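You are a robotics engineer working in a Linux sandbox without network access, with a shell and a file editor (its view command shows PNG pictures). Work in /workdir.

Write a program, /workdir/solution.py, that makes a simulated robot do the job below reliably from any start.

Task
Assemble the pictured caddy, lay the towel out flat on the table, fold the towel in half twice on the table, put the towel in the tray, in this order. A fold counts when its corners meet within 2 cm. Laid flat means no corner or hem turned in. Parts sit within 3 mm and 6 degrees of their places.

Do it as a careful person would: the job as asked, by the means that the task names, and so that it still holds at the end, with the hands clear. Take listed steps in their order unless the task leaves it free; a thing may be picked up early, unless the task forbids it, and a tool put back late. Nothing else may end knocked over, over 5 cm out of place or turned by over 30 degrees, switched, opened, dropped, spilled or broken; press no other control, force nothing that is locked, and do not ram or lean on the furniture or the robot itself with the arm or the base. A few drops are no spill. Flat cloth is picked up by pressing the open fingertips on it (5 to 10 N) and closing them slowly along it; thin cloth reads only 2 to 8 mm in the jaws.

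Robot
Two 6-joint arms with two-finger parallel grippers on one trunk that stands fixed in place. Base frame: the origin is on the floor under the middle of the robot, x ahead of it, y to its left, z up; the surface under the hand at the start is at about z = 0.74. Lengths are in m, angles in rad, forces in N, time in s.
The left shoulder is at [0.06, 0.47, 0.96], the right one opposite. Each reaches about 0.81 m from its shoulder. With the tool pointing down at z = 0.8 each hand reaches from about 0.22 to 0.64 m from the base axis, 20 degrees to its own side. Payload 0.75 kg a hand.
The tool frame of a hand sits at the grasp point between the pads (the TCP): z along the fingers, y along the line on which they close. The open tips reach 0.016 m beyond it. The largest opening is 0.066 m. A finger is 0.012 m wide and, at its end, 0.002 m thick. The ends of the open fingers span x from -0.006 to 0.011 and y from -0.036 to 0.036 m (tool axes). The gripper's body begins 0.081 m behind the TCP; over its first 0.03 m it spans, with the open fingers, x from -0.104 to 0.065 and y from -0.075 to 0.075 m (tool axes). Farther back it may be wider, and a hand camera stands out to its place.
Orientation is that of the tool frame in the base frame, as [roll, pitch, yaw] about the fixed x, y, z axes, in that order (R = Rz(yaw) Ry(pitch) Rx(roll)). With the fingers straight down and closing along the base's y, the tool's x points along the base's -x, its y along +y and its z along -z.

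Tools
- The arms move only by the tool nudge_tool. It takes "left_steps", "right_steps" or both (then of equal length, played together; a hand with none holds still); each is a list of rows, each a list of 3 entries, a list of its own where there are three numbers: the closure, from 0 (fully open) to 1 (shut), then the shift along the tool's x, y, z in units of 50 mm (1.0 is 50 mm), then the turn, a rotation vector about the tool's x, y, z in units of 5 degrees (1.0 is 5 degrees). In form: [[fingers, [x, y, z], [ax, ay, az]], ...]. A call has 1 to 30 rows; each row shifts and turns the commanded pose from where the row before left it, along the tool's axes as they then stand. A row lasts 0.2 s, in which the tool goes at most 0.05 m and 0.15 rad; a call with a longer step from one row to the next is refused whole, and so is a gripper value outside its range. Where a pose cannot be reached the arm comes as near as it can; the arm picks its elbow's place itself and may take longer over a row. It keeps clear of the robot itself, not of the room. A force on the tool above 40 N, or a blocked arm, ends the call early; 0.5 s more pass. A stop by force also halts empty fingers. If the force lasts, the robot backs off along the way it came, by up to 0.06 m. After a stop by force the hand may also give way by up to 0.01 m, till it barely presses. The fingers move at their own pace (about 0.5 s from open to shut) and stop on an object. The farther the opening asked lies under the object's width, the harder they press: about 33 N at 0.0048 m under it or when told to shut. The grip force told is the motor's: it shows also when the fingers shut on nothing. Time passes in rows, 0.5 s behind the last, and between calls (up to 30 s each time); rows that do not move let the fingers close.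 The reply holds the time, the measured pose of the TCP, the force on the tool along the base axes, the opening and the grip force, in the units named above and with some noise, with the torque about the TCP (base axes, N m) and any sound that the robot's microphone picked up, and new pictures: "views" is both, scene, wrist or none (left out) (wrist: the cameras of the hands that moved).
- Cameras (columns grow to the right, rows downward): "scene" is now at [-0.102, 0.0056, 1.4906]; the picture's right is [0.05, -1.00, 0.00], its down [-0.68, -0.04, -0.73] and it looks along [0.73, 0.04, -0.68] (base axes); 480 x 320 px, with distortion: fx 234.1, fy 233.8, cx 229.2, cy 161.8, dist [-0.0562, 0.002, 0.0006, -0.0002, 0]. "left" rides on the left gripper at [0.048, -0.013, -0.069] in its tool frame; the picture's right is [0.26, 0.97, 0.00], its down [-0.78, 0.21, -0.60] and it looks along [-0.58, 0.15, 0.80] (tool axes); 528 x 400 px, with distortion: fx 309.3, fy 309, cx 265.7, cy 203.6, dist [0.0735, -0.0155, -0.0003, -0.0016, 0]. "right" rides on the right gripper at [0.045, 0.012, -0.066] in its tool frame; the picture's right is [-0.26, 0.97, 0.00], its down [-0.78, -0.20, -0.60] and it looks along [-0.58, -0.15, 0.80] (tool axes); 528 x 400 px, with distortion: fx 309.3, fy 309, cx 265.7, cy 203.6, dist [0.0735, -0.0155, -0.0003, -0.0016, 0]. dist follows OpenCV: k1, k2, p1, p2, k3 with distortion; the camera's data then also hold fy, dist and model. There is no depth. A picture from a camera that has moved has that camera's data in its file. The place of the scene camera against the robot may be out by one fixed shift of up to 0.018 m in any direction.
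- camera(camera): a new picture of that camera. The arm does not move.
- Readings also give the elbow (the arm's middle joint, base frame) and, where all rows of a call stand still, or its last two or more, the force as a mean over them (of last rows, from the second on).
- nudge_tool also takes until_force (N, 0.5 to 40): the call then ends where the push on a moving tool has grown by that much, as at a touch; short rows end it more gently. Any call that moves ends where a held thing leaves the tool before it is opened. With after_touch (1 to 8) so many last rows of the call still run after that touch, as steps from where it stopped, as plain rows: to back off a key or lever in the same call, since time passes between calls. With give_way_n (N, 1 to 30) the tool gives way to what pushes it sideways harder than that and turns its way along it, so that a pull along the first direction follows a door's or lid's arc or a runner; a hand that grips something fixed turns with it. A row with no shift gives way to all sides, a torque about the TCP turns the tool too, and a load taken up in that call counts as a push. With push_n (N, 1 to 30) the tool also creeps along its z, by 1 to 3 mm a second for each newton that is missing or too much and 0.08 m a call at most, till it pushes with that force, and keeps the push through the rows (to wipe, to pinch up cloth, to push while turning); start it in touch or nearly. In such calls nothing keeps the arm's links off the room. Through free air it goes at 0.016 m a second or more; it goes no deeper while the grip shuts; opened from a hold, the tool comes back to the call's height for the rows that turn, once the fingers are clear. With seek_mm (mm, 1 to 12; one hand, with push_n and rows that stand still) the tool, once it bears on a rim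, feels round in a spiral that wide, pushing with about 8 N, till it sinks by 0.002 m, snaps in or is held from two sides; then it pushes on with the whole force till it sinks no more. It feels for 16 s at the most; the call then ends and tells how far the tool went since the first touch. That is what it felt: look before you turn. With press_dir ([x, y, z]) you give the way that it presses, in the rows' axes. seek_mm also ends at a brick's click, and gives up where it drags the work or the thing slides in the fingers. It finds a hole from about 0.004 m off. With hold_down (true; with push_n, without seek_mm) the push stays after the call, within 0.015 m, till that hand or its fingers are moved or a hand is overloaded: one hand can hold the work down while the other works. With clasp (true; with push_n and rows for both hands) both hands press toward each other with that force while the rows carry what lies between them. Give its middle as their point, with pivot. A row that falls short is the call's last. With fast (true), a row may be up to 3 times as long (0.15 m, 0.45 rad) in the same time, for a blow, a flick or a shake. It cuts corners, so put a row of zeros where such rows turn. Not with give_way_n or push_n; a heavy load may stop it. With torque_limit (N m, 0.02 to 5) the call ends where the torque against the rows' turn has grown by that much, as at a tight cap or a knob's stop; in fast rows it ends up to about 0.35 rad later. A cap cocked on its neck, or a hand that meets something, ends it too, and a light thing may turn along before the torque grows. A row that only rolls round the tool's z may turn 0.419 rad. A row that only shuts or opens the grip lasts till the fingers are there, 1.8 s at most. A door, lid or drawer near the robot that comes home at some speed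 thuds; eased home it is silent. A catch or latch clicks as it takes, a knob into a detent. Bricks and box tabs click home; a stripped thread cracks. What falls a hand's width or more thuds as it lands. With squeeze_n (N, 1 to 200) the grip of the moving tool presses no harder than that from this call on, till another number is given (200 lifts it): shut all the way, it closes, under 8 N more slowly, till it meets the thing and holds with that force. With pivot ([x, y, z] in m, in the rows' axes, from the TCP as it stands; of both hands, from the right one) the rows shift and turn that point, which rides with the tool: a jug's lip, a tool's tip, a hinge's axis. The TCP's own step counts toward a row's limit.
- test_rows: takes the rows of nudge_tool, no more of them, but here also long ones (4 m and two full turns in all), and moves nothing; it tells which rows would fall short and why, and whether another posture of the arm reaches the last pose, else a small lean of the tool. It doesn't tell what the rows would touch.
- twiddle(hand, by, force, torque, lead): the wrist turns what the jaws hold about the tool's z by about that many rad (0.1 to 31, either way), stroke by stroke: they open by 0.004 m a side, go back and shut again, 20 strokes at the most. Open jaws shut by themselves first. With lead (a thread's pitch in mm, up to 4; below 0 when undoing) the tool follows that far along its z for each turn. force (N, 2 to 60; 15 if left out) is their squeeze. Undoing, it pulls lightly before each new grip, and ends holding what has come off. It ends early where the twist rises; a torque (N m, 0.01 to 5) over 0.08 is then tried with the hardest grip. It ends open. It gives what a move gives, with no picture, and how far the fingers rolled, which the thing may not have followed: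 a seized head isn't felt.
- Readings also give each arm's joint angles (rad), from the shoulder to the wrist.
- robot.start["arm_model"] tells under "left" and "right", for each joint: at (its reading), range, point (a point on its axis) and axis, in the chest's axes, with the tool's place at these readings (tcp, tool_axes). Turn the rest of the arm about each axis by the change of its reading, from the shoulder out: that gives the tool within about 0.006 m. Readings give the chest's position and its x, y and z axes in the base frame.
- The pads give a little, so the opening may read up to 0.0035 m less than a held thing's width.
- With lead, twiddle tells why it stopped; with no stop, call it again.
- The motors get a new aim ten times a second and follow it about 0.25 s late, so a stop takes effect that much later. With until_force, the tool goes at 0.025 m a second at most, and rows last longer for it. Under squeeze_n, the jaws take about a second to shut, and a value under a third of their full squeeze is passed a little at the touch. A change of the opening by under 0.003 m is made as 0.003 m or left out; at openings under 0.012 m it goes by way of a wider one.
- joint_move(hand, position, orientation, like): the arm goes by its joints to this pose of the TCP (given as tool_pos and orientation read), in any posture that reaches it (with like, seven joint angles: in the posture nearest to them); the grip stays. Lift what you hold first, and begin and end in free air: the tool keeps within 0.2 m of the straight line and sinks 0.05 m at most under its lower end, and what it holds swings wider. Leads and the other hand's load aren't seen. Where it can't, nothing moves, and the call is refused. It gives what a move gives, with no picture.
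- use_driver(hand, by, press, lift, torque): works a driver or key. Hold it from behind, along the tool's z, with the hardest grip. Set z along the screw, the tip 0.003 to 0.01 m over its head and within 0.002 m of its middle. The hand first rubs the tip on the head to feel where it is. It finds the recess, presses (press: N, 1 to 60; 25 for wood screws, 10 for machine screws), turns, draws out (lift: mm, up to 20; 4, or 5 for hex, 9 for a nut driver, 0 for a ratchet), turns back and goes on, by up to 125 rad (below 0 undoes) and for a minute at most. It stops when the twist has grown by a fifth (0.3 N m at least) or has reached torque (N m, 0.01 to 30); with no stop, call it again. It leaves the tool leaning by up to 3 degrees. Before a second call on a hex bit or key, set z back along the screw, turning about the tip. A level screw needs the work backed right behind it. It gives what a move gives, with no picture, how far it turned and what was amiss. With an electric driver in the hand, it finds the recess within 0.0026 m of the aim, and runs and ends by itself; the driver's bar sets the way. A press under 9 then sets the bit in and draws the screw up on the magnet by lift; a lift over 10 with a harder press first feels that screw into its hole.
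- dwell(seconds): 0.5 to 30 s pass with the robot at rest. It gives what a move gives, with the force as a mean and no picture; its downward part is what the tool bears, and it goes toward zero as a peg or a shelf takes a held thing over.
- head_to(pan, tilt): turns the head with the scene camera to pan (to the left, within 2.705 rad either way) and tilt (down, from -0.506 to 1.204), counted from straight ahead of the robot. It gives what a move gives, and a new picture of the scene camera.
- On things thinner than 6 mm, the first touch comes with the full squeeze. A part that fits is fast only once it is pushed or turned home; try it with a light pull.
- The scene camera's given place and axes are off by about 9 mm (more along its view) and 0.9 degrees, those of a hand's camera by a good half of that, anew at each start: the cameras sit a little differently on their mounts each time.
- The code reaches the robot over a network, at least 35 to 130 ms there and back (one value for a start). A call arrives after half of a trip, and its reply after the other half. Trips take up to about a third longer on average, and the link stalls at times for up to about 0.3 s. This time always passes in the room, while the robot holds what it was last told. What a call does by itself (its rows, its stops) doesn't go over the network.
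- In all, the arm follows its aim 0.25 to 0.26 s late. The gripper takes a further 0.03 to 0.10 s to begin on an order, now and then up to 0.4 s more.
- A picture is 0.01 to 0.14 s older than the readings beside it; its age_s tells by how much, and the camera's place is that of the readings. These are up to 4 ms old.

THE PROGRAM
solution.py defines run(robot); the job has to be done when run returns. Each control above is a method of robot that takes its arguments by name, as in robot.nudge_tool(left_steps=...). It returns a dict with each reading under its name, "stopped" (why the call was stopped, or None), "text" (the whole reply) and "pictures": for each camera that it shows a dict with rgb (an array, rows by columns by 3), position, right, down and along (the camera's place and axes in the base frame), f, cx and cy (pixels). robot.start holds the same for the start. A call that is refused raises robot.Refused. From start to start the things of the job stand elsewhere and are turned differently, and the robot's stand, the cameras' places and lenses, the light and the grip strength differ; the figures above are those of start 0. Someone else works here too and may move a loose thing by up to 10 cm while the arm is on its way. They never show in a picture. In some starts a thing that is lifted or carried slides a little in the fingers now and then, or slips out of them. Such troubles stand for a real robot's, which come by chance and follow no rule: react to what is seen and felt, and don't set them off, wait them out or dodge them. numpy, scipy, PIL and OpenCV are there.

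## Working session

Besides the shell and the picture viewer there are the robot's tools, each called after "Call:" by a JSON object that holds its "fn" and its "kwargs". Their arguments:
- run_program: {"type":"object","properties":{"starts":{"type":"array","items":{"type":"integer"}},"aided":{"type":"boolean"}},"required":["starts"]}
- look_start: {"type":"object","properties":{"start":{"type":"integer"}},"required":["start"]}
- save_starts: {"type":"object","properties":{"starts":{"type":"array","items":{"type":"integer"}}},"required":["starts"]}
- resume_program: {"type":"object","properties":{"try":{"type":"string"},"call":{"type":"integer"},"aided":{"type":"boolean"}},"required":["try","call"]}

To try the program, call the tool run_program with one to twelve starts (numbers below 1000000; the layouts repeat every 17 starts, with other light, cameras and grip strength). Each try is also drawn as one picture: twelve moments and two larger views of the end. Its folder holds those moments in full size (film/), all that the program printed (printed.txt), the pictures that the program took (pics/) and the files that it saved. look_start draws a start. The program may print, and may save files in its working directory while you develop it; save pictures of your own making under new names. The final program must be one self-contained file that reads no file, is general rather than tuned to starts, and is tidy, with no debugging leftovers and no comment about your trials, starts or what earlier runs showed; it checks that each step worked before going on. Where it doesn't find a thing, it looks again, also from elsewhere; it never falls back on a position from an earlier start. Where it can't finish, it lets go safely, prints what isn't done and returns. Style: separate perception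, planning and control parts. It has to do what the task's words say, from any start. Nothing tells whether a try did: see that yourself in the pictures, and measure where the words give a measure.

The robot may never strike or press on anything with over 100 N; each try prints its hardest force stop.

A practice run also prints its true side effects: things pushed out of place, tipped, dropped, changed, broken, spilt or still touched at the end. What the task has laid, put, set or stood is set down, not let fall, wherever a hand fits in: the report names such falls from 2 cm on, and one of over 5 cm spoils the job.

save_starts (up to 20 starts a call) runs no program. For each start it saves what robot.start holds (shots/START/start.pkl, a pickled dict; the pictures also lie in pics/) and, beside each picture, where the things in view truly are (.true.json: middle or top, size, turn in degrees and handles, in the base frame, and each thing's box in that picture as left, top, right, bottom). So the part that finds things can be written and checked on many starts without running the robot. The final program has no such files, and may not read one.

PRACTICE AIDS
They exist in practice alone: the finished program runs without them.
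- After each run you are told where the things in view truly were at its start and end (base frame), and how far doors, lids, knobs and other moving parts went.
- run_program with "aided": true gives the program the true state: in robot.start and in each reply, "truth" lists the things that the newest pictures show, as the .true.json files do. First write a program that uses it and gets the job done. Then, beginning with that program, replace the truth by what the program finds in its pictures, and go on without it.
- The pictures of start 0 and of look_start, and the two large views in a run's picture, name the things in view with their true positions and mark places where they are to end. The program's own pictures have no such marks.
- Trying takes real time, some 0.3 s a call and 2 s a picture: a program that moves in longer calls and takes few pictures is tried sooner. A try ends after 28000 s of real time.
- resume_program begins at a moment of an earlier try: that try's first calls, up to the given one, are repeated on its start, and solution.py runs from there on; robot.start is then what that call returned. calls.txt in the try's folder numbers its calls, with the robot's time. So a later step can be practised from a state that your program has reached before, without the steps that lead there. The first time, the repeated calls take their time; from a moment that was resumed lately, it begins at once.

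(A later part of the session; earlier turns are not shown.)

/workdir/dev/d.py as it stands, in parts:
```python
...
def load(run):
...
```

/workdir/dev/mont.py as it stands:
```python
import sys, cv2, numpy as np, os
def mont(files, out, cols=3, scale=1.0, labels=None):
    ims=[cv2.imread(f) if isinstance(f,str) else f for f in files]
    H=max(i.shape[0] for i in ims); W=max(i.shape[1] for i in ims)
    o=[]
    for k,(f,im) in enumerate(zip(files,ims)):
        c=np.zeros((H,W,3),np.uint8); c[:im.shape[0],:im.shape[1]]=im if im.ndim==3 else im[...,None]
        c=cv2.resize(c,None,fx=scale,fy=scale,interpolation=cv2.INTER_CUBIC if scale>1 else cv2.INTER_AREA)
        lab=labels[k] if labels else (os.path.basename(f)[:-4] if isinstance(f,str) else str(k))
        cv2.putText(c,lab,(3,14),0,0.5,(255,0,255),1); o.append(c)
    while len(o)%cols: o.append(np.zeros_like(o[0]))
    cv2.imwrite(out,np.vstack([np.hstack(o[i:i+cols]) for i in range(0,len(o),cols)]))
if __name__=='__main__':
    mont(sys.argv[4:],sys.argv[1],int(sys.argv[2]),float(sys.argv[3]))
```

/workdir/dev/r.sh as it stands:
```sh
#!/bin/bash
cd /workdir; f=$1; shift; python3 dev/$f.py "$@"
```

```bash
cd /workdir; cat src/54_towel.py
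```

```text
# ======================================================================================
# The task: the towel
# ======================================================================================

ROUNDS = 12
OFF_CLOTH = 0.006   # how far beyond an edge the outer finger is set down
INSET = 0.017       # how far from its end a hem is pinched
IN_FINGERS = 0.02   # about so much of an edge stands up between the fingers
TILTS = {1: 0.03, 2: 0.1, 4: 0.16}      # by layers: the tilt that brings the outer finger to the table
OPENINGS = {1: 0.03, 2: 0.032, 4: 0.042}
HANG = TOWEL_WIDTH - IN_FINGERS

# The yaws of the left and the right hand on a hem, by the way that their cameras face. A hand is
# slimmer on its camera's side: it can lean farther that way, and come nearer to the other hand.
OUTWARD, RIGHTWARD, LEFTWARD = (-np.pi / 2, np.pi / 2), (np.pi / 2, np.pi / 2), (-np.pi / 2, -np.pi / 2)


def apart(span, facing):
    """How far each hand leans away from the other if their fingers are this near to each other."""
    lean = float(np.clip(10 * (0.195 - span), 0, 0.55))
    return lean * (facing == LEFTWARD), lean * (facing == RIGHTWARD)


class TowelHands:
    """The ways in which the two hands look at the towel, take it, carry it and let it go."""

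    def __init__(self, place):
        self.place, self.rig = place, place.rig
        self.arms = self.left, self.right = place.rig.left, place.rig.right
        self.lane = Lane(place.near_edge, place.left_edge, place.tray)
        self.facing = OUTWARD

    @property
    def span(self):
        return length(self.left.tips - self.right.tips)

    def outline(self):
        return Outline([self.rig.look()], self.lane.chart, self.place.bare)

    def survey(self):
        self.place.rest(*self.arms)
        return self.outline()

    def close_up(self, view, place):
        return Outline([view], Chart(place - 0.12, place + 0.12, 0.001), self.place.bare)

    def look_closely(self, poses):
        """Outlines that some hands see from just behind their poses."""
        motions = [arm.plan().swing(backed_off(arm.model, tool, 0.12), 0.25, opening=OPENING) for arm, tool in poses.items()]
        return [self.close_up(view, fingertips(tool)) for view, tool in zip(self.rig.play(*motions, look=True), poses.values())]

    def edge_pinch(self, arm, outline, inner, axis, widest, layers=1, **limits):
        """The pose that has the outer finger on the table beside the cloth, for a line through `inner`."""
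        options = []
        for cost, way in swerves(axis, widest):
            fingers = outline.border(inner, way) + np.outer([-OFF_CLOTH, OPENINGS[layers] - OFF_CLOTH], heading(way)[:2])
            if self.place.bare(fingers, 0.018).all():
                options.append((cost, fingers.mean(0), way))
        return pinch_pose(arm.model, options, TABLE + 0.0005 * layers, TILTS[layers], OPENINGS[layers] / 2 + 0.008, **limits)

    def tip_pinch(self, arm, tip, outline):
        return self.edge_pinch(arm, outline, tip.inside(0.024), tip.inward, 1.5)

    def can_take(self, arm, tip, outline):
        with contextlib.suppress(Failure):
            return self.tip_pinch(arm, tip, outline) is not None
        return False

    def take_tip(self, arm, tip, outline):
        """Pinches up a tip of the towel."""
        for _ in range(3):
            outline, = self.look_closely({arm: self.tip_pinch(arm, tip, outline)})
            tip = outline.tip_toward(tip.inward + np.pi, tip.place, 0.05)
            pinch(self.rig, {arm: self.tip_pinch(arm, tip, outline)}, OPENINGS[1])
            if arm.holds:
                return
        raise Failure("a tip of the towel could not be pinched up")

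    def take_side(self, outline, corners, layers=1, facing=OUTWARD):
        """Pinches up the near side of the towel at its left and right corner. Returns where these lay."""
        yaw = bearing(corners[0] - corners[1]) - np.pi / 2
        inward = {self.left: yaw - np.pi / 2, self.right: yaw + np.pi / 2}
        corners, outlines = dict(zip(self.arms, corners)), dict.fromkeys(self.arms, outline)
        self.facing, yaws = facing, dict(zip(self.arms, yaw + np.array(facing)))
        leans = dict(zip(self.arms, apart(length(corners[self.left] - corners[self.right]) - 2 * INSET, facing)))

        def grasp(arm):
            inset = INSET + 0.008 * (layers == 2 and arm is self.right)
            inner = corners[arm] + (INSET * heading(yaw) + inset * heading(inward[arm]))[:2]
            return self.edge_pinch(arm, outlines[arm], inner, yaw, 0.6, layers, like=yaws[arm], least_lean=leans[arm] or -0.75)

        for _ in range(3):
            arms = [arm for arm in self.arms if not arm.holds]
            outlines.update(zip(arms, self.look_closely({arm: grasp(arm) for arm in arms})))
            for arm in arms:
                corners[arm] = outlines[arm].corner(corners[arm], yaw + np.pi, inward[arm] + np.pi)
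            pinch(self.rig, {arm: grasp(arm) for arm in arms}, OPENINGS[layers])
            if self.left.holds and self.right.holds:
                return np.array(list(corners.values()))
        raise Failure("a side of the towel could not be pinched up")

    def along(self, stations, middle, span):
        """Places for both hands at stations (ahead, height) of the lane."""
        return [[self.lane.at(ahead, middle + side * span / 2, height) for side in (1, -1)] for ahead, height in stations]

    def carry_both(self, pairs, speed=0.15, landing=False, **options):
        """Carries a hem through pairs of places for the left and the right hand. For a landing,
        the fingertips end level."""
        routes, rotations = dict(zip(self.arms, zip(*pairs))), {}
        for arm, facing, lean in zip(self.arms, self.facing, apart(self.span, self.facing)):
            yaws = [bearing(a - b) - np.pi / 2 + facing for a, b in pairs]
            rotations[arm] = [pointing_down(yaw, lean, yaw) for yaw in yaws]
            if landing:
                end = routes[arm][-1]
                ways = [(cost, end, way) for cost, way in swerves(yaws[-1] + np.pi / 2, 0.7)]
                rotations[arm][-1] = pinch_pose(arm.model, ways, end[2], like=yaws[-1], least_lean=lean or -0.75)[:3, :3]
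        return carry(self.rig, routes, speed, rotations, **options)

    def farthest(self, across, height):
        """How far ahead in the lane the right hand gets."""
        rotation = pointing_down(self.lane.yaw + np.pi / 2)
        for ahead in np.arange(0.34, 0.1, -0.005):
            joints = reaching(self.right.model, self.lane.at(ahead, across, height), rotation)
            if joints is not None and stretch(joints) < 0.593:
                return ahead
        return 0.1

    def let_go(self):
        """Lowers whatever the hands hold onto the free table and takes them away."""
        holding = [arm for arm in self.arms if arm.holds and arm.tips[2] > TABLE + 0.05]
        with contextlib.suppress(Failure):
            if len(holding) == 2:
                self.carry_both(self.along([(0.08, 0.4), (0.2, 0.04)], 0.2, min(self.span, 0.4)))
            elif holding:
                arm, (ahead, across) = holding[0], (0.3, 0.24) if self.left.holds else (0.15, 0.1)
                route = [point(arm.tips, TABLE + 0.45), self.lane.at(0.13, across, 0.5), self.lane.at(ahead, across, 0.04)]
                carry(self.rig, {arm: route})
        low = [arm for arm in self.arms if arm.opening < OPENING or arm.tips[2] < TABLE + 0.1]
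        if low:
            release(self.rig, low, OPENING)
        self.place.rest(*self.arms)


class Spreading(TowelHands):
    """Takes the towel from a heap to lying flat, with a long hem near the robot."""

    def free_corner(self, outline):
        """The tip of the heap that looks most like a corner of the towel, and the outline that shows it."""
        middle = point(outline.contour.mean(0), TABLE)
        views = [self.rig.look()] + self.place.survey(self.left, [middle], middle + [-0.1, -0.05, 0.36],
                                                      middle + [0.03, 0.08, 0.42], 2)
        outline = Outline(views, self.lane.chart, self.place.bare)
        tips = sorted(outline.tips(0.04, 2.6), key=lambda tip: abs(tip.angle - np.pi / 2) + 150 * tip.roughness
                      - 6 * length(tip.place - middle[:2]))
        for tip in tips:
            if self.can_take(self.left, tip, outline):
                return tip, outline
        raise Failure("the towel shows no tip to take it by")

    def trail(self):
        """Hangs the towel from the left hand and trails it over the table, till its tail lies where
        the right hand can take it. Returns the tail, and the outline that shows it."""
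        arm, lane, way = self.left, self.lane, heading(0.25)
        start, run = lane.at(-0.01, 0.03), 0.37
        for _ in range(4):
            carry(self.rig, {arm: [arm.tips + 0.12 * UP]}, 0.2, {arm: [arm.tool[:3, :3]]})
            hanging = arm.plan().reach(start + 0.57 * UP, pointing_down(bearing(way) - np.pi / 2))
            self.rig.play(arm.plan().swing(hanging, 0.25).wait(2))
            carry(self.rig, {arm: [start + ahead * way + height * UP for ahead, height in ((0.05, 0.55), (0.21, 0.43), (run, 0.36))]})
            outline = self.outline()
            tail = outline.tip_toward(bearing(-way))
            if self.hangs_short(tail) or self.can_take(self.right, tail, outline):
                return tail, outline
            miss = [0.08, 0.05] - lane.local(tail.place)
            start, run = start + np.clip(miss[1], -0.04, 0.06) * heading(lane.yaw + np.pi / 2), run + np.clip(miss[0], -0.04, 0.06)
        raise Failure("the towel's tail did not come within reach")

    def hangs_short(self, tail):
        """The tail of a hanging towel is a corner, and it lies far off only if the hand holds one too."""
        return length(tail.place - self.left.tips[:2]) < 0.22

    def take_diagonal(self, tip, outline):
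        """Takes one corner with the left hand and the opposite one with the right."""
        for _ in range(3):
            self.take_tip(self.left, tip, outline)
            tip, outline = self.trail()
            if not self.hangs_short(tip):
                return self.take_tip(self.right, tip, outline)
            carry(self.rig, {self.left: [self.lane.at(0.4, 0.24, 0.03)]})
            release(self.rig, [self.left])
        raise Failure("no corner of the towel was caught")

    def lay_diagonal(self, middle):
        """Lays the towel down doubled along its diagonal, so that its other two corners lie out as
        peaks. Returns the peak of the upper layer, and the outline that shows it."""
        lane, span = self.lane, 0.49
        far = min(0.28, self.farthest(middle - span / 2, 0.09) - 0.03)
        self.carry_both(self.along([(0.12, 0.3), (0.0, 0.31), (0.1, 0.25), (far - 0.07, 0.17), (far, 0.09)], middle, span))
        outline = self.outline()
        peaks = [tip for tip in outline.tips(0.045) if np.cos(tip.inward) > 0.5
                 and (np.abs(lane.local(tip.place) - [0.0, middle]) < [far - 0.1, 0.2]).all()]
        peaks = sorted(sorted(peaks, key=lambda tip: tip.place[0])[:2], key=lambda tip: -tip.place[1])
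        if not peaks:
            raise Failure("the towel did not open along its diagonal")
        return peaks[0 if len(peaks) == 1 or uppermost_peak(outline, *peaks) else 1], outline

    def take_long_hem(self):
        """From the diagonal to a long hem: the hand that is nearer to the upper peak lets go and
        takes that. Returns how far the hands may then part."""
        self.facing = OUTWARD
        self.carry_both([[self.lane.at(0.2, 0.33, 0.4), self.lane.at(0.06, -0.02, 0.26)]], 0.2)
        middle = np.clip(0.25 - self.lane.frame[1, 3], 0.15, 0.2)
        for shift in (0.0, 0.04):
            peak, outline = self.lay_diagonal(middle - shift)
            arm, other = sorted(self.arms, key=lambda arm: length(arm.tips[:2] - peak.place))
            if self.can_take(arm, peak, outline):
                ahead, across = self.lane.local(arm.tips)
                carry(self.rig, {arm: [self.lane.at(ahead - 0.04, np.clip(across, 0.0, 0.41), 0.03)]})
                release(self.rig, [arm])
                self.take_tip(arm, peak, outline)
                return min(0.42, length(arm.tips - other.tips) + 0.02)
        raise Failure("the towel's upper peak did not come within reach")

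    def turn_hem_in(self, span):
        """Lays the towel, held by a long hem, so that its free hem lies near the robot."""
        middle = TOWEL_LENGTH / 2
        far = min(0.26, self.farthest(middle - span / 2, 0.05))
        above = self.along([(0.12, HANG + 0.06)], middle, span)[0]
        self.carry_both([[point(arm.tips + 0.3 * (place - arm.tips), TABLE + 0.17) for arm, place in zip(self.arms, above)],
                         above] + self.along([(0.04, HANG + 0.06)], middle, span), 0.2)
        self.carry_both(self.along([(0.05, HANG + 0.01), (0.13, 0.25), (far, 0.14), (far, 0.05)], middle, span))
        release(self.rig, self.arms)

    def fling_flat(self, span):
        """Swings the hanging towel out, lands its free hem far away and draws it flat toward the robot."""
        middle, height = TOWEL_LENGTH / 2, HANG + 0.035
        far = min(0.33, self.farthest(middle - span / 2, height))
        self.carry_both(self.along([(0.11, 0.16), (far - 0.19, height)], middle, span), 0.2)
        self.carry_both(self.along([(far - 0.19, height), (far, height), (far, height - 0.01), (far - 0.04, 0.27), (0.19, 0.15)],
                                   middle, span), rows=(4, 2, 1, 1, 3), fast=True)
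        self.carry_both(self.along([(0.08, 0.035), (0.055, 0.005)], middle, span), 0.12, landing=True)
        release(self.rig, self.arms)

    def lay_flat(self):
        """Works on the towel till it lies flat; returns its sheet."""
        relaid = 0
        for _ in range(ROUNDS):
            try:
                outline = self.survey()
                if lies_as(sheet := Sheet(outline), TOWEL_LENGTH, TOWEL_WIDTH):
                    return sheet
                corners = np.array([outline.tip_toward(self.lane.yaw + side * 2.4).place for side in (1, -1)])
                hem = length(corners[0] - corners[1])
                if outline.area < 0.45 * TOWEL_LENGTH * TOWEL_WIDTH or not 0.37 < hem < 0.5 or relaid == 4:
                    relaid = 0
                    self.take_diagonal(*self.free_corner(outline))
                    self.turn_hem_in(self.take_long_hem())
                    continue
                relaid += 1
                self.take_side(outline, corners)
                if hem > TOWEL_LENGTH - 0.03:
                    self.fling_flat(self.span - 0.003)
                else:
                    self.turn_hem_in(self.span)
            except Failure as failure:
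                report(failure)
                self.let_go()
        raise Failure("the towel could not be laid flat")


def report(failure):
    print("trying again:", failure)


def lies_as(sheet, across, ahead):
    """Whether the sheet is a neat rectangle of this size."""
    return (np.abs(sheet.sides - [across, ahead] * 2).max() < 0.022 and sheet.flaw < 0.018
            and all(abs(tip.angle - np.pi / 2) < 0.45 and tip.bluntness < 0.008 for tip in sheet.tips))


class Folding(TowelHands):
    """Folds the flat towel twice and puts it in the tray."""

    def draw_in(self, half, middle, span):
        """Lifts the held side till the far one has come within the right hand's reach. Returns how
        far ahead the far side then lies."""
        limit = self.farthest(middle - span / 2, 0.007) + IN_FINGERS
        far = min(0.035 + half, limit - 0.015)
        hands, lift = far - half - 0.02, 1.4 * half - 0.024
        self.carry_both(self.along([(hands, 0.4 * lift)], middle, span))
        for _ in range(3):
            self.carry_both(self.along([(hands, lift), (hands, half - 0.04)], middle, span))
            edge = self.outline().edge(self.lane.at(far, middle), self.lane.yaw, span / 2, 0.07)
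            found = self.lane.local(crossing(edge, (self.lane.at(0, middle - span / 2)[:2], heading(self.lane.yaw)[:2])))[0]
            if found < limit:
                return found
            lift += found - far
        raise Failure("the towel's far side did not come within reach")

    def fold(self, sheet, layers):
        """Lays the near side on the far one."""
        half = (TOWEL_WIDTH if layers == 1 else TOWEL_LENGTH) / 2
        corners = self.take_side(sheet.outline, sheet.corners[:2], layers, OUTWARD if layers == 1 else RIGHTWARD)
        tips = np.array([arm.tips[:2] for arm in self.arms])
        insets = (tips - corners) @ heading(sheet.yaw + np.pi / 2)[:2]
        middle, span = self.lane.local(tips.mean(0))[1], self.span - 0.002
        far = self.draw_in(half, middle, span)
        views = [self.rig.look()]
        self.carry_both(self.along([(far - 0.12, 0.075)], middle, span), 0.12)
        guesses = np.array(self.along([(far, 0)], middle, sheet.sides[2])[0])[:, :2]
        goals = Outline(views + [self.rig.look()], self.lane.chart, self.place.bare).far_corners(guesses, self.lane.yaw)
        across = unit(goals[0] - goals[1])
        ahead = np.array([across[1], -across[0]])
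        goals += np.outer(insets, across) - (IN_FINGERS + 0.004) * ahead
        self.carry_both([[point(goal - back * ahead, TABLE + height) for goal in goals]
                         for back, height in ((0.025, 0.035), (0.0, 0.004 + 0.003 * layers))], 0.1, landing=True)
        release(self.rig, self.arms)

    def turn_round(self, sheet, spots, angle, goal):
        """Turns the towel on the table by a quarter turn, with the hands pressed on two spots of it
        (counted from its middle). The right hand goes straight to its goal."""
        start = point(sheet.corners.mean(0), TABLE) + rot_z(sheet.yaw) @ point(spots[1], 0)
        lever = point(np.subtract(*spots), 0)
        shares, near = np.linspace(0, 1, 25), length(lever) < 0.2
        rights = [start + share * (goal - start) + 0.004 * UP for share in shares]
        yaws = sheet.yaw + shares * (self.lane.yaw + angle - sheet.yaw)
        drag(self.rig, {self.left: [right + rot_z(yaw) @ lever for right, yaw in zip(rights, yaws)], self.right: rights},
             {self.left: pointing_down(1.3 if near else -0.6), self.right: pointing_down(1.3, 0.5 * near, 1.3)})

    def turn_strip(self, sheet):
        """Turns the once folded towel lengthwise. The left hand presses as near to its end as it
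        can follow, and the towel ends as far left as the right hand can fold it."""
        border = next((across for across in np.arange(0.12, 0.01, -0.01) if self.farthest(across + INSET, 0.007) > 0.255), 0.01)
        goal, rotation = self.lane.at(0.07, border + 0.047), pointing_down(-0.6)
        for lever in np.arange(0.38, 0.25, -0.005):
            joints = reaching(self.left.model, goal + rot_z(self.lane.yaw) @ [lever, 0.035, 0], rotation)
            if joints is not None and stretch(joints) < 0.594:
                break
        self.turn_round(sheet, ([0.0, lever - 0.19], [0.035, -0.19]), -np.pi / 2, goal)

    def turn_packet(self, sheet):
        across = max(0.01, -self.lane.frame[1, 3])
        self.turn_round(sheet, ([0.09, 0.0], [-0.09, 0.0]), np.pi / 2, self.lane.at(0.135, across + 0.035))

    def put_in_tray(self, sheet):
        """Lifts the right side of the folded towel and draws it over the tray's left rim, as far
        as the left arm reaches."""
        tray = self.place.tray.pose()
        self.take_side(sheet.outline, sheet.corners[1:3], 4, LEFTWARD)
        span = self.span - 0.002

        def beside(y, height):
            return np.array([apply(tray, [side * span / 2 - 0.015, y, height]) for side in (-1, 1)])

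        rotation = pointing_down(self.place.tray.yaw)
        for end in np.arange(IN_FINGERS - TOWEL_WIDTH / 4, 0.1, 0.005):
            joints = reaching(self.left.model, beside(end, 0.02)[0], rotation)
            if joints is not None and stretch(joints) < 0.595:
                break
        start = np.array([point(arm.tips, TABLE + 0.075) for arm in self.arms])
        self.carry_both([start, beside(0.125, 0.1), beside((0.11 + end) / 2, 0.07), beside(end + 0.01, 0.04), beside(end, 0.02)], 0.1)
        release(self.rig, self.arms, 0.022)
```

```bash
cd /workdir; cat src/24_cloth.py src/32_lane.py dev/tw.py dev/exp/w4.py; ls dev/exp; cat dev/ex.py | head -60
```

```text
# ======================================================================================
# Perception: the towel
# ======================================================================================

CLOTH = TABLE + 0.002  # height of flat cloth
TOWEL_LENGTH, TOWEL_WIDTH = 0.468, 0.33


def clothness(view):
    """0 on the wood, 1 on the towel, whose red and white checks are both bluer than the wood."""
    return np.clip(view.tones[..., 1] / WHITE[1], 0, 1)


def redness(view):
    """Above 0 on the towel's red checks."""
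    return np.minimum(view.tones[..., 0] + 0.035, -0.12 - view.tones[..., 1])


def fit_line(points):
    """A point on the best line through the points, its direction and their scatter round it."""
    middle = points.mean(0)
    _, spread, axes = np.linalg.svd(points - middle, full_matrices=False)
    return middle, axes[0] * np.sign(axes[0] @ (points[-1] - points[0])), spread[1] / np.sqrt(len(points))


def crossing(first, second):
    """Where two lines, each a point and a direction, meet."""
    steps = np.linalg.lstsq(np.column_stack([first[1], -second[1]]), second[0] - first[0], rcond=None)[0]
    return first[0] + steps[0] * first[1]


class Tip:
    """A point of the towel's outline, with the heading from it into the cloth."""

    def __init__(self, contour, index, reach):
        sides = [contour[(index + way * np.arange(reach // 6, reach)) % len(contour)] for way in (1, -1)]
        lines = [fit_line(side) for side in sides]
        self.place = contour[index]
        self.bluntness = length(crossing(*lines) - self.place)
        if self.bluntness < 0.006:
            self.place = crossing(*lines)
        self.inward = bearing(lines[0][1] + lines[1][1])
        self.angle = float(np.arccos(np.clip(lines[0][1] @ lines[1][1], -1, 1)))
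        self.roughness = max(line[2] for line in lines)

    def inside(self, depth):
        return self.place + depth * heading(self.inward)[:2]


class Outline:
    """The towel's outline on a chart of the table, as far as the views show it."""

    STEP = 0.001  # distance between the points of the contour

    def __init__(self, views, chart, bare, z=CLOTH):
        """`bare` tells for places whether there is nothing but the table top under the towel."""
        share, count = chart.merge(views, [clothness(view) for view in views], z, least=True)
        self.red = chart.merge(views, [redness(view) for view in views], z)[0]
        self.chart, self.known = chart, (count > 0) & bare(chart.xy)
        red = grown(shrunk(self.red > 0, 1), round(0.054 / chart.cell))
        beyond_sheen = grown(shrunk(share > 0.78, round(0.002 / chart.cell)), round(0.006 / chart.cell))
        cloth = np.where(self.known, red, shrunk(red, round(0.05 / chart.cell))) & beyond_sheen & (share > 0.5)
        found, labels = cv2.connectedComponents(np.uint8(cloth))
        red_areas = np.bincount(labels[self.red > 0], minlength=found + 1)[1:] * chart.cell**2
        if red_areas.max() < 0.0001:
            raise Failure("the towel is not in view")
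        self.mask = labels == 1 + red_areas.argmax()
        border = max(cv2.findContours(np.uint8(self.mask), cv2.RETR_EXTERNAL, cv2.CHAIN_APPROX_NONE)[0], key=len)
        border = gaussian_filter1d(np.float32(chart.places(border[:, 0])), 1.0, axis=0, mode="wrap")
        self.area = cv2.contourArea(border)
        closed = np.vstack([border, border[:1]])
        run = np.r_[0, np.cumsum(np.linalg.norm(np.diff(closed, axis=0), axis=1))]
        self.contour = np.stack([np.interp(np.arange(0, run[-1], self.STEP), run, c) for c in closed.T], -1)
        self.sure = lookup(shrunk(np.pad(self.known, 1), 2)[1:-1, 1:-1], chart.cells(self.contour))

    def tip_at(self, index, reach=0.035):
        return Tip(self.contour, index, round(reach / self.STEP))

    def tips(self, reach=0.035, widest=2.2):
        """The points at which the outline turns outward through less than the angle `widest`."""
        count, steps = len(self.contour), round(reach / self.STEP)
        ahead, behind = (unit(np.roll(self.contour, way * steps * 2 // 3, 0) - self.contour) for way in (-1, 1))
        angles = np.arccos(np.clip((ahead * behind).sum(1), -1, 1))
        convex = lookup(self.mask, self.chart.cells(self.contour + unit(ahead + behind) * reach / 4))
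        angles[~convex] = np.pi
        sharpest = angles == minimum_filter1d(angles, steps, mode="wrap")
        sure = minimum_filter1d(self.sure, steps, mode="wrap")
        return [self.tip_at(i, reach) for i in range(count) if sharpest[i] and sure[i] and angles[i] < widest]

    def tip_toward(self, outward, near=None, within=0.06):
        """The point of the outline that lies farthest along a heading, of those near a place."""
        usable = np.ones(len(self.contour), bool)
        if near is not None:
            usable = self.sure & (np.linalg.norm(self.contour - near[:2], axis=1) < within)
        if not usable.any():
            raise Failure("the towel is not where it was seen")
        return self.tip_at(np.where(usable, self.contour @ heading(outward)[:2], -np.inf).argmax(), 0.04)

    def border(self, inner, inward):
        """Where the line through a place with the heading `inward` comes onto the cloth."""
        places = inner[:2] + np.arange(0.02, -0.07, -self.STEP / 2)[:, None] * heading(inward)[:2]
        covered = np.flatnonzero(lookup(self.mask, self.chart.cells(places)))
        return places[covered[-1]] if len(covered) else inner[:2]

    def edge(self, middle, outward, half_length, within=0.035):
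        """The straight edge that faces `outward` and passes near `middle`, fitted over
        `half_length` to either side."""
        ahead, across = heading(outward)[:2], heading(outward + np.pi / 2)[:2]
        offsets = self.contour - middle[:2]
        close, points = np.abs(offsets @ ahead) < within, []
        for station in np.arange(-half_length, half_length, 0.003):
            column = np.flatnonzero(close & (np.abs(offsets @ across - station) < 0.0015))
            if len(column) and self.sure[index := column[(offsets[column] @ ahead).argmax()]]:
                points.append(self.contour[index])
        if len(points) < 8:
            raise Failure("an edge of the towel is hidden")
        return fit_edge(np.array(points))

    def corner(self, near, outward, sideways):
        """Where the two edges that face these headings would meet if the corner lay quite flat."""
        first, second = heading(outward)[:2], heading(sideways)[:2]
        tip = self.tip_toward(bearing(first + second), near).place
        with contextlib.suppress(Failure):
            corner = crossing(self.edge(tip - 0.05 * second, outward, 0.03), self.edge(tip - 0.045 * first, sideways, 0.025))
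            if length(corner - tip) < 0.025:
                return corner
        return tip

    def far_corners(self, guesses, yaw):
        """The left and right end of the edge that faces a heading; one of them may be hidden."""
        ahead, width = heading(yaw)[:2], length(guesses[0] - guesses[1])
        edge = self.edge(guesses.mean(0), yaw, width / 2 - 0.02, 0.05)
        leftward, found = edge[1] * np.sign(edge[1] @ (guesses[0] - guesses[1])), []
        for side, guess in zip((1, -1), guesses):
            with contextlib.suppress(Failure):
                below = crossing(edge, (guess, ahead)) - 0.04 * ahead
                beside, _, _ = self.edge(below, yaw + side * np.pi / 2, 0.028, 0.05)
                end = edge[0] + (beside - edge[0]) @ leftward * leftward
                found.append(end - side * leftward * width / 2)
        if not found:
            raise Failure("the towel's far corners are hidden")
        return np.mean(found, 0) + np.outer([1, -1], leftward) * width / 2

    def stripes(self, region, angle):
        """How clearly the checks in a region run along and across a heading."""
        inner = np.float32(shrunk(self.mask, 3))
        red = self.red - cv2.GaussianBlur(self.red * inner, (0, 0), 10) / (cv2.GaussianBlur(inner, (0, 0), 10) + 1e-3)
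        region, energy = np.float32(region) * inner, 0.0
        for way in (angle, angle + np.pi / 2):
            kernel, step = np.zeros((35, 35), np.float32), np.round(17 * heading(way)[1::-1]).astype(int)
            cv2.line(kernel, 17 - step, 17 + step, 1)
            along, share = (cv2.filter2D(image, -1, kernel / kernel.sum()) for image in (red * region, region))
            energy += (along[share > 0.9]**2).sum() / ((share > 0.9).sum() + 1)
        return energy


def fit_edge(points):
    """The line through most of the points."""
    line = fit_line(points)
    for _ in range(3):
        distances = np.abs((points - line[0]) @ [line[1][1], -line[1][0]])
        line = fit_line(points[distances <= max(np.percentile(distances, 70), 0.002)])
    return line


class Sheet:
    """The towel seen as a quadrangle. Its corners are in the order near left, near right, far
    right, far left; `flaw` is the farthest that the outline lies from the quadrangle's sides."""

    def __init__(self, outline):
        contour = outline.contour
        box = cv2.boxPoints(cv2.minAreaRect(np.float32(contour))).astype(float)
        box = np.array(sorted(box, key=lambda corner: (bearing(corner - box.mean(0)) - np.pi / 2) % (2 * np.pi)))
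        sides = unit(np.roll(box, -1, 0) - box)
        self.tips = [outline.tip_toward(bearing(outward)) for outward in np.roll(sides, 1, 0) - sides]
        self.corners = np.array([outline.corner(tip.place, bearing(before), bearing(-after))
                                 for tip, before, after in zip(self.tips, np.roll(sides, 1, 0), sides)])
        self.sides = np.linalg.norm(np.roll(self.corners, -1, 0) - self.corners, axis=1)
        self.yaw = bearing(self.corners[[0, 3]].mean(0) - self.corners[[1, 2]].mean(0)) - np.pi / 2
        polygon = np.float32(self.corners * 1000)
        self.flaw = max(abs(cv2.pointPolygonTest(polygon, tuple(p * 1000), True)) for p in contour[::4]) / 1000
        self.outline = outline


def uppermost_peak(outline, left, right):
    """Whether of two peaks of a towel that lies doubled along its diagonal the left one belongs
    to the upper layer: where the layers overlap, the checks then run along its hem."""
    way = np.sign(np.cos(left.inward))
    hems = left.inward - way * left.angle / 2, right.inward + way * right.angle / 2
    notch = crossing((left.place, heading(hems[0])[:2]), (right.place, heading(hems[1])[:2]))
    offsets = outline.chart.xy - notch
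    overlap = ((offsets @ heading(hems[0] + way * np.pi / 2)[:2] > 0) & (offsets @ heading(hems[1] - way * np.pi / 2)[:2] > 0)
               & (np.linalg.norm(offsets, axis=2) < 0.16))
    return outline.stripes(overlap, hems[0]) > outline.stripes(overlap, hems[1])
# ======================================================================================
# Planning: where on the table the towel is worked on
# ======================================================================================

class Lane:
    """The free table left of the tray. Its frame lies on the table's near edge and on the lane's
    right border; places in it are given as (ahead, across, height)."""

    def __init__(self, near_edge, left_edge, tray):
        corner = crossing((near_edge.place[:2], near_edge.pose()[:2, 1]), (left_edge.place[:2], left_edge.pose()[:2, 1]))
        table = pose(rot_z(near_edge.yaw - np.pi), point(corner, TABLE))
        free = -apply(inverse(table) @ tray.pose(), TRAY.solids[0])[:, 1].max()
        self.width = min(free - 0.03, max(0.49, corner[1] - 0.02))
        self.frame = table @ pose(position=(0, -self.width, 0))
        self.yaw = bearing(self.frame[:3, 0])
        self.chart = Chart((corner[0] - 0.04, corner[1] - 0.95), (corner[0] + 0.7, corner[1] + 0.04), 0.002)

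    def at(self, ahead, across, height=0.0):
        return apply(self.frame, [ahead, across, height])

    def local(self, place):
        return apply(inverse(self.frame), point(place, TABLE))[:2]
def truec(): return apply(W.toMine,W.rig.robot.truth['towel']['own_corners']) if 'towel' in W.rig.robot.truth else np.zeros((4,3))
def _pinched(r,rig,poses,op):
    rig.look(); c=truec()
    for a,T in poses.items():
        d=c-a.tips; k=np.linalg.norm(d,axis=1).argmin()
        note('  pinch #',rig.robot.n,a.side[0],'at',mm(fingertips(T)[:2]),'axis',round(np.degrees(bearing(T[:3,1]))),'lean',round(np.degrees(np.arccos(min(1,-T[2,2])))),'w',a.width,'corner',k,mm(d[k]),[mm(x) for j,x in enumerate(d) if j!=k and length(x)<.06],'moved',mm(inverse(T)[:3,:3]@(a.tips-fingertips(T)))[:2])
after(globals(),'pinch',_pinched)
after(Sheet,'__init__',lambda r,s,o:o.area>.035 and note('  sheet',mm(s.sides),'yaw',round(np.degrees(s.yaw)),'flaw',mm(s.flaw),'blunt',mm([t.bluntness for t in s.tips]),'ang',[round(np.degrees(t.angle)) for t in s.tips],'area',round(o.area/TOWEL_LENGTH/TOWEL_WIDTH,2)))
after(globals(),'uppermost_peak',lambda r,*a:note('  left peak on top #',W.rig.robot.n,r))
after(TowelHands,'survey',lambda r,s:corners(W,'survey',False))
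after(Spreading,'trail',lambda r,s:(corners(W,'trail',False),note('  tail',mm(s.lane.local(r[0].place)),'dist',mm(length(r[0].place-s.left.tips[:2])),'angle',round(np.degrees(r[0].angle)))))
after(Spreading,'lay_diagonal',lambda r,s,m:(corners(W,'diagonal',False),note('  peak',mm(r[0].place),round(np.degrees(r[0].angle)))))
after(Spreading,'free_corner',lambda r,s,o:note('  free',mm(r[0].place),round(np.degrees(r[0].angle)),round(r[0].roughness*1000,1)))
def report(f): note('RETRY #',W.rig.robot.n,f,'<-',' '.join(x.name for x in traceback.extract_tb(f.__traceback__) if x.name!='new'))

after(Spreading,'take_long_hem',lambda r,s:note('  span',mm(r)))
@guarded
def run(robot):
    rig,w=setup(robot); F=Folding(w)
    sheet=Sheet(F.survey())
    if sheet.sides[0]>.4 and sheet.sides[1]>.25: F.fold(sheet,1); sheet=Sheet(F.survey()); note('HALF')
    if sheet.sides[0]>.4: F.turn_strip(sheet); sheet=Sheet(F.survey()); note('TURNED')
    if sheet.sides[1]>.3: F.fold(sheet,2); sheet=Sheet(F.survey()); note('QUARTER')
    F.put_in_tray(sheet); w.rest(rig.left,rig.right); corners(w,'tray')
c1.py
c2.py
cal0.py
cal1.py
e1.py
e2.py
p1.py
t1.py
t2.py
t3.py
t4.py
t5.py
t6.py
w1.py
w2.py
w3.py
w4.py
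def tc(w): w.rig.look(); return apply(w.toMine,w.rig.robot.truth['towel']['own_corners'])
def slide(rig,moves,z,press=0,speed=.04):
    ms=[]; P={}
    for a,(p,q,ax) in moves.items():
        P[a]=T=pinch_pose(a.model,[(cost,p,way) for cost,way in swerves(ax,1.2)],TABLE+z)
        ms.append(a.plan().goto(shifted(T,.04*UP),opening=0.0).line(T,.05).wait(1,press=press).wait(1))
    rig.play(*ms)
    note('   down',[(mm(a.tips-[0,0,TABLE]),float(a.read('mean force')[2])) for a in moves])
    rig.play(*[a.plan().line(shifted(P[a],point(q-p,0)),speed) for a,(p,q,ax) in moves.items()])
    note('   end',[(mm(a.tips-[0,0,TABLE]),float(a.read('ft_force')[2])) for a in moves])
    rig.play(*[a.plan().wait(1,press=0).shift(.06*UP,opening=.03) for a in moves])
def peek(a,target,off,roll=None):
    for r in ([roll] if roll is not None else [0,.5,-.5,1,-1,1.5,-1.5,2,-2]):
        T=gaze(a.camera.pose(),target+off,target,r)
        if comfortable(a.model.solve(T)): return a.rig.play(a.plan().goto(T,opening=a.opening and OPENING),look=True)[0]
    note('no peek')
```

```bash
cd /workdir; cat dev/fake.py; cat dev/d.py; cat dev/t16.py; ls runs | tail -50 | tr '\n' ' '; python3 - <<'E'
import json,glob
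for n in range(17):
    f=sorted(glob.glob(f'shots/{n}/*scene*.true.json')+glob.glob(f'shots/{n}/pics/*scene*.true.json'))
    T=json.load(open(f[0]))
    T=T if isinstance(T,list) else T.get('things',T)
    d={t['name']:t for t in T}
    t=d.get('tray') or d.get('towel tray'); tb=[k for k in d if 'table' in k]
    print(n,t.get('centre') or t.get('top'),t['yaw'],t['size'],d['towel'].get('centre'))
E
```

```text
# kinematic dry run: a robot that reaches every command exactly, to test planning code without the simulator
from d import *
import lib
OLD=Arm.joints,Arm.width,Arm.read
def dry(run,call=None):
    Arm.joints,Arm.width,Arm.read=OLD
    rig,V,T=load(run); w=rig.w; J={a:resting_posture(a.side) for a in (rig.left,rig.right)}
    Arm.joints=property(lambda s:J[s]); Arm.width=property(lambda s:max(.002,s.opening)); Arm.read=lambda s,n:np.array([0,0,20.])
    def play(*ms,look=False,**o):
        for m in ms:
            Q=np.array([s[0] for s in m.steps]); jump=np.abs(np.diff(Q,axis=0)).max()
            if jump>(.6 if o.get('fast') else .3): print('   jump',m.arm.side,round(jump,2),(i:=np.abs(np.diff(Q,axis=0)).max(1).argmax()),len(Q),Q[i].round(2),Q[i+1].round(2),fingertips(m.arm.model.tool(Q[i])))
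            J[m.arm],m.arm.opening,m.arm.press=m.steps[-1]
        rig.time+=max(len(m.steps) for m in ms)*.2+1
        return [None]*len(ms)
    def grip(arms,op,rows,**o):
        for a in arms: a.opening=op
    rig.play=play; rig.grip=grip; rig.time=0; rig.J=J; rig.look=lambda:None
    return rig,w
class Rect:
    "stands for an outline: a rectangle"
    def __init__(s,c): s.c=np.array(c)[:,:2]; s.poly=np.float32(s.c*1000)
    def border(s,inner,inward):
        P=inner[:2]+np.arange(.02,-.07,-.001)[:,None]*heading(inward)[:2]; k=[i for i,p in enumerate(P) if cv2.pointPolygonTest(s.poly,tuple(p*1000),False)>0]
        return P[k[-1]] if k else inner[:2]
    def corner(s,near,*a): return s.c[np.linalg.norm(s.c-near[:2],axis=1).argmin()]
    def edge(s,m,o,*a): return m[:2],heading(o+np.pi/2)[:2]
def sheet(lane,a0,a1,c0,c1):
    class S: pass
    s=S(); s.corners=np.array([lane.at(*p)[:2] for p in ((a0,c1),(a0,c0),(a1,c0),(a1,c1))]); s.yaw=lane.yaw; s.sides=np.array([c1-c0,a1-a0]*2); s.outline=Rect(s.corners); return s
if __name__=='__main__':
    for n in (sys.argv[1:] or (0,1,2,3,4,5,8,16)):
        rig,w=dry(f'020_start{n}'); S=Spreading(w); F=Folding(w); L,R=rig.left,rig.right; lane=S.lane; print('==',n,'lane',lane.frame[:2,3],round(lane.width,3),'tray',w.tray.place[:2],round(np.degrees(w.tray.yaw)))
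        cur=[None]
        def closely(s,poses):
            rig.play(*[a.plan().swing(backed_off(a.model,T,.12),.25,opening=OPENING) for a,T in poses.items()]); return [cur[0]]*len(poses)
        TowelHands.look_closely=closely; lib.Outline=lambda *a:type('O',(),{'far_corners':lambda s,g,y:g})(); Folding.outline=lambda s:cur[0]
        def step(name,f):
            try: f(); print('  ',name,'ok',round(rig.time),[(lane.local(a.tips).round(3).tolist(),round(np.degrees(np.arccos(min(1,-a.tool[2,2]))))) for a in (L,R)])
            except Failure as e: print('  ',name,'FAIL',e)
        def rest():
            w.rest(L,R); L.opening=R.opening=OPENING
        def tip(a,c,inward):
            class T: pass
            t=T(); t.place=lane.at(a,c)[:2]; t.inward=inward; t.inside=lambda d:t.place+d*heading(inward)[:2]; return t
        class Any:
            def border(s,inner,inward): return inner[:2]-.02*heading(inward)[:2]
            def tip_toward(s,o,near=None,*a): return tip(*lane.local(near),o+np.pi) if near is not None else tip(.08,.05,.25)
            def tips(s,*a): return [tip(.07,.07,0)]
        cur[0]=Any(); Spreading.outline=lambda s:cur[0]
        step('diag',lambda:S.take_diagonal(tip(.28,.42,-1.6),cur[0])); step('D',S.take_long_hem); step('hem',lambda:S.turn_hem_in(.4)); rest()
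        S.take_diagonal(tip(.28,.42,-1.6),cur[0]); Any.tips=lambda s,*a:[tip(.07,.27,0)]; step('B',S.take_long_hem); step('hem',lambda:S.turn_hem_in(.4)); rest()
        s=sheet(lane,.06,.3,0,.468); cur[0]=s.outline
        step('side',lambda:S.take_side(s.outline,s.corners[:2])); step('fling',lambda:S.fling_flat(.43)); rest()
        s=sheet(lane,.035,.365,0,.468); cur[0]=s.outline; step('fold1',lambda:F.fold(s,1)); rest()
        s=sheet(lane,.035,.2,0,.468); step('turn',lambda:F.turn_strip(s))
        c=lane.local(R.tips)[1]-.047; print('     border',round(c,3),'lever',round(length(L.tips-R.tips),3))
        rest(); s=sheet(lane,.03,.498,c,c+.165); cur[0]=s.outline; step('fold2',lambda:F.fold(s,2))
        far=lane.local(R.tips)[0]; s=sheet(lane,far-.21,far+.024,c,c+.165); rest(); cur[0]=s.outline; step('tray',lambda:F.put_in_tray(s)); print('     in tray',[apply(inverse(w.tray.pose()),a.tips).round(3) for a in (L,R)]); rest()
from lib import *
import pickle,glob,json,time,os,sys
from mont import mont
np.set_printoptions(precision=3,suppress=True,linewidth=200)
def readlog(run):
    p=glob.glob(f'/workdir/runs/{run}*/log.pkl') if not os.path.isdir(f'/workdir/runs/{run}') else [f'/workdir/runs/{run}/log.pkl']
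    f=open(p[0],'rb'); L=[]
    while True:
        try: L.append(pickle.load(f))
        except Exception: break
    return L[0] if isinstance(L[0],list) else L
class Rb: pass
def load(run):
    L=readlog(run); r=Rb(); r.start=L[0][2]; num=(run if 'start' in run else glob.glob(f'/workdir/runs/{run}*')[0]).split('start')[-1]; k0=f'/workdir/dev/cache/start_{num}.pkl'
    if r.start['t']>0: r.start=pickle.load(open(k0 if os.path.exists(k0) else f'/workdir/shots/{num}/start.pkl','rb'))
    rig=Rig(r); w=rig.w=Workplace(rig)
    if os.path.exists(f'/workdir/dev/cache/h{num}.pkl') and int(run[:3])>19:
        vals,poses,w.toMine,rig.camera.seat,rig.camera.wood=pickle.load(open(f'/workdir/dev/cache/h{num}.pkl','rb'))
    else: vals,poses,w.toMine=pickle.load(open(f'/workdir/dev/cache/{num}.pkl','rb'))
    for u,v in zip(rig.left.model.unknowns+rig.right.model.unknowns+[rig.camera.mount],vals): u.value[:]=v
    w.tray,w.near_edge,w.left_edge=[Body(s,p) for s,p in zip((TRAY,TABLE_EDGE,TABLE_EDGE),poses)]
    V={'scene':[],'left':[],'right':[]}; T={}
    for i,(n,k,rep) in enumerate(L):
        rig.reading.update(rep); T={**T,**{t['name']:t for t in rep.get('truth',[])}}
        for c,p in rep.get('pictures',{}).items():
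            v=View(rig.camera,p) if c=='scene' else getattr(rig,c).view(p); v.call=i; v.truth=T; V[c].append(v)
    return rig,V,T
def bgr(v,sc=1,mask=False):
    im=np.ascontiguousarray(v.rgb[...,::-1]).copy()
    if mask: im[~v.clear]=im[~v.clear]//2+np.uint8([70,0,0])
    return cv2.resize(im,None,fx=sc,fy=sc,interpolation=cv2.INTER_CUBIC)
def dots(im,uv,col=(0,0,255),sc=1,r=1.):
    for u in uv:
        if abs(u).max()<3000: cv2.circle(im,tuple(np.round(((u+.5)*sc-.5)*16).astype(int)),int(r*16),col,-1,cv2.LINE_AA,4)
    return im
def show(v,matches,sc=1,mask=True):
    im=bgr(v,sc,mask)
    for e in matches:
        if e.view is v and len(e.points):
            ok=(abs(e.residuals())<1.3)&(e.weights>0); uv=v.camera.project(apply(e.relative(),e.points))
            dots(im,uv[ok],(0,200,0),sc); dots(im,uv[~ok],(0,0,255),sc)
    return im
def tpose(t,off=0):
    return pose(rot_z(np.radians(t['yaw'])+off),point(t['centre'],t['foot_top_z'][0]))
def crop(v,P,half,sc):
    u=v.project(np.array(P,float)); M=np.float32([[sc,0,(half-u[0]+.5)*sc-.5],[0,sc,(half-u[1]+.5)*sc-.5]])
    return cv2.warpAffine(bgr(v),M,(int(2*half*sc),)*2,flags=cv2.INTER_CUBIC),lambda uv:uv@M[:,:2].T+M[:,2]
def bestviews(views,P,n,r=.03):
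    sc=[]
    for v in views:
        uv=v.project(np.array(P)+circle(r,0)); sc.append(lookup(v.clear,uv).mean()**4/length(v.eye()-P))
    return [views[i] for i in np.argsort(sc)[::-1][:n]]
class Replay:
    class Refused(Exception): pass
    def __init__(s,run): s.L=readlog(run); s.start=s.L[0][2]; s.i=0; s.n=0; s.truth={t['name']:t for r in s.L for t in r[2].get('truth',[])}
    def __getattr__(s,n):
        def f(**k):
            s.i+=1
            assert s.L[s.i][0]==n,(s.i,n,s.L[s.i][0])
            while n=='nudge_tool' and 'views' in k and not s.L[s.i][2].get('pictures'): s.i+=1
            return s.L[s.i][2]
        return f

def topview(views,chart,z=.742):
    return np.uint8(np.dstack([chart.merge(views,[v.smooth[...,c] for v in views],z)[0] for c in (2,1,0)]))
def flip(im): return np.ascontiguousarray(im[::-1,::-1])
def drawtips(o,views,sc=1,truth=None,tips=None):
    im=cv2.resize(topview(views,o.chart),None,fx=sc,fy=sc); c=o.chart.cells
    dots(im,c(o.contour[o.sure])[::3],(0,255,0),sc,.6); dots(im,c(o.contour[~o.sure])[::3],(255,0,0),sc,.6)
    for t in (o.tips() if tips is None else tips): dots(im,c([t.inside(d) for d in (0,.004,.008,.012)]),(0,0,0),sc,1.5)
    if truth is not None: dots(im,c(truth),(255,0,255),sc,2)
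    return flip(im)
def tile(ims,cols,name='a'):
    H=max(i.shape[0] for i in ims); W=max(i.shape[1] for i in ims); ims=[np.pad(i,((0,H-i.shape[0]+2),(0,W-i.shape[1]+2),(0,0))) for i in ims]
    ims+=[0*ims[0]]*(-len(ims)%cols); cv2.imwrite(f'/workdir/view/{name}.png',np.vstack([np.hstack(ims[i:i+cols]) for i in range(0,len(ims),cols)]))
# t16.py RUN from to [scale] [cols]: scene pictures between calls
from d import *
ims=[]
for run in sys.argv[1].split(','):
  L=readlog(run); sc=float(sys.argv[4]) if len(sys.argv)>4 else 1
  for i in range(int(sys.argv[2]),min(len(L),int(sys.argv[3])+1)):
    p=L[i][2].get('pictures',{}).get('scene')
    if p:
        im=cv2.resize(np.ascontiguousarray(p['rgb'][50:270,70:390,::-1]),None,fx=sc,fy=sc,interpolation=cv2.INTER_CUBIC); cv2.putText(im,f'{i}',(2,12),0,.45,(255,0,255)); ims.append(im)
tile(ims,int(sys.argv[5]) if len(sys.argv)>5 else 5)
025_start3 025_start4 025_start5 025_start8 026_start0 026_start1 026_start16 026_start2 026_start3 026_start4 026_start5 026_start8 027_start1 028_start1 029_start1 030_start1 031_start1 032_start1 033_start0 033_start11 033_start12 033_start13 033_start14 033_start16 033_start2 033_start3 033_start4 033_start6 033_start7 033_start9 034_start0 034_start3 034_start6 034_start9 035_start0 035_start11 035_start2 035_start3 035_start7 035_start9 036_start0 036_start1 037_start0 037_start10 037_start11 037_start15 037_start2 037_start3 037_start7 037_start9 0 [0.474, -0.194, 0.754] -96.0 [0.24, 0.31, 0.028] [0.507, 0.237, 0.761]
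1 [0.542, -0.145, 0.754] -77.0 [0.24, 0.31, 0.028] [0.515, 0.301, 0.762]
2 [0.425, -0.187, 0.754] -89.0 [0.24, 0.31, 0.028] [0.513, 0.254, 0.763]
3 [0.469, -0.088, 0.754] -106.0 [0.24, 0.31, 0.028] [0.513, 0.357, 0.765]
4 [0.431, -0.082, 0.754] -83.0 [0.24, 0.31, 0.028] [0.501, 0.383, 0.759]
5 [0.54, -0.256, 0.744] -100.0 [0.234, 0.304] [0.499, 0.232, 0.764]
6 [0.472, -0.21, 0.754] -91.0 [0.24, 0.31, 0.028] [0.482, 0.268, 0.76]
7 [0.518, -0.202, 0.754] -93.0 [0.24, 0.31, 0.028] [0.525, 0.265, 0.759]
8 [0.476, -0.14, 0.754] -80.0 [0.24, 0.31, 0.028] [0.501, 0.326, 0.759]
9 [0.454, -0.139, 0.754] -78.0 [0.24, 0.31, 0.028] [0.465, 0.296, 0.76]
10 [0.532, -0.178, 0.754] -91.0 [0.24, 0.31, 0.028] [0.462, 0.334, 0.762]
11 [0.458, -0.19, 0.754] -88.0 [0.24, 0.31, 0.028] [0.452, 0.231, 0.76]
12 [0.44, -0.119, 0.754] -91.0 [0.24, 0.31, 0.028] [0.478, 0.36, 0.762]
13 [0.465, -0.216, 0.754] -93.0 [0.24, 0.31, 0.028] [0.449, 0.305, 0.763]
14 [0.566, -0.157, 0.754] -90.0 [0.24, 0.31, 0.028] [0.53, 0.299, 0.764]
15 [0.503, -0.298, 0.754] -98.0 [0.24, 0.31, 0.028] [0.404, 0.172, 0.762]
16 [0.498, -0.268, 0.754] -97.0 [0.24, 0.31, 0.028] [0.478, 0.214, 0.762]
```

```bash
cd /workdir; dev/r.sh t16 032_start1 0 300 1.2 4; ls runs/032_start1/ runs/032_start1/film; cat runs/032_start1/notes.txt | cut -c1-260
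```

```text
runs/032_start1/:
calls.txt
film
film.png
log.pkl
notes.txt
pics
printed.txt
solution.py

runs/032_start1/film:
00_419s.png
01_419s.png
02_419s.png
03_419s.png
04_440s.png
05_446s.png
06_450s.png
07_450s.png
08_453s.png
09_453s.png
10_471s.png
11_471s.png
survey # 1 t 419 [[327, 37, 9], [328, 54, 3], [778, 54, 11], [786, 65, 1]] open 0.5 top 0.762
  sheet [174, 463, 166, 474] yaw 3 flaw 12 blunt [6, 6, 8, 8] ang [93, 90, 92, 80] area 0.52
  pinch # 12 l at [325, 196] axis -175 lean 6 w 0.002 corner 1 [8, -134, 5] [] moved [-1, -12]
  pinch # 12 r at [332, 67] axis -175 lean 32 w 0.0023 corner 1 [1, -4, 5] [[-5, -22, -3]] moved [-6, -12]
survey # 26 t 471 [[563, 49, 8], [571, 67, 11], [556, 45, 7], [564, 49, 1]] open 0.25 top 0.768
  sheet [176, 239, 171, 238] yaw 1 flaw 6 blunt [5, 4, 5, 6] ang [96, 90, 94, 92] area 0.27
QUARTER
Traceback (most recent call last):
  File "solution.py", line 1834, in run
    try: fn(Log(robot))
         ~~^^^^^^^^^^^^
  File "solution.py", line 1916, in run
    F.put_in_tray(sheet); w.rest(rig.left,rig.right); corners(w,'tray')
    ~~~~~~~~~~~~~^^^^^^^
  File "solution.py", line 1799, in put_in_tray
    self.take_side(sheet.outline, sheet.corners[1:3], 4, LEFTWARD)
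    ~~~~~~~~~~~~~~^^^^^^^^^^^^^^^^^^^^^^^^^^^^^^^^^^^^^^^^^^^^^^^^
  File "solution.py", line 1544, in take_side
    outlines.update(zip(arms, self.look_closely({arm: grasp(arm) for arm in arms})))
                                                      ~~~~~^^^^^
  File "solution.py", line 1540, in grasp
    return self.edge_pinch(arm, outlines[arm], inner, yaw, 0.6, layers, like=yaws[arm], least_lean=leans[arm] or -0.75)
           ~~~~~~~~~~~~~~~^^^^^^^^^^^^^^^^^^^^^^^^^^^^^^^^^^^^^^^^^^^^^^^^^^^^^^^^^^^^^^^^^^^^^^^^^^^^^^^^^^^^^^^^^^^^^
  File "solution.py", line 1509, in edge_pinch
    return pinch_pose(arm.model, options, TABLE + 0.0005 * layers, TILTS[layers], OPENINGS[layers] / 2 + 0.008, **limits)
  File "solution.py", line 983, in pinch_pose
    raise Failure("a place on the towel is out of reach")
<run_path>.Failure: a place on the towel is out of reach

wall 186 cpu 2
```

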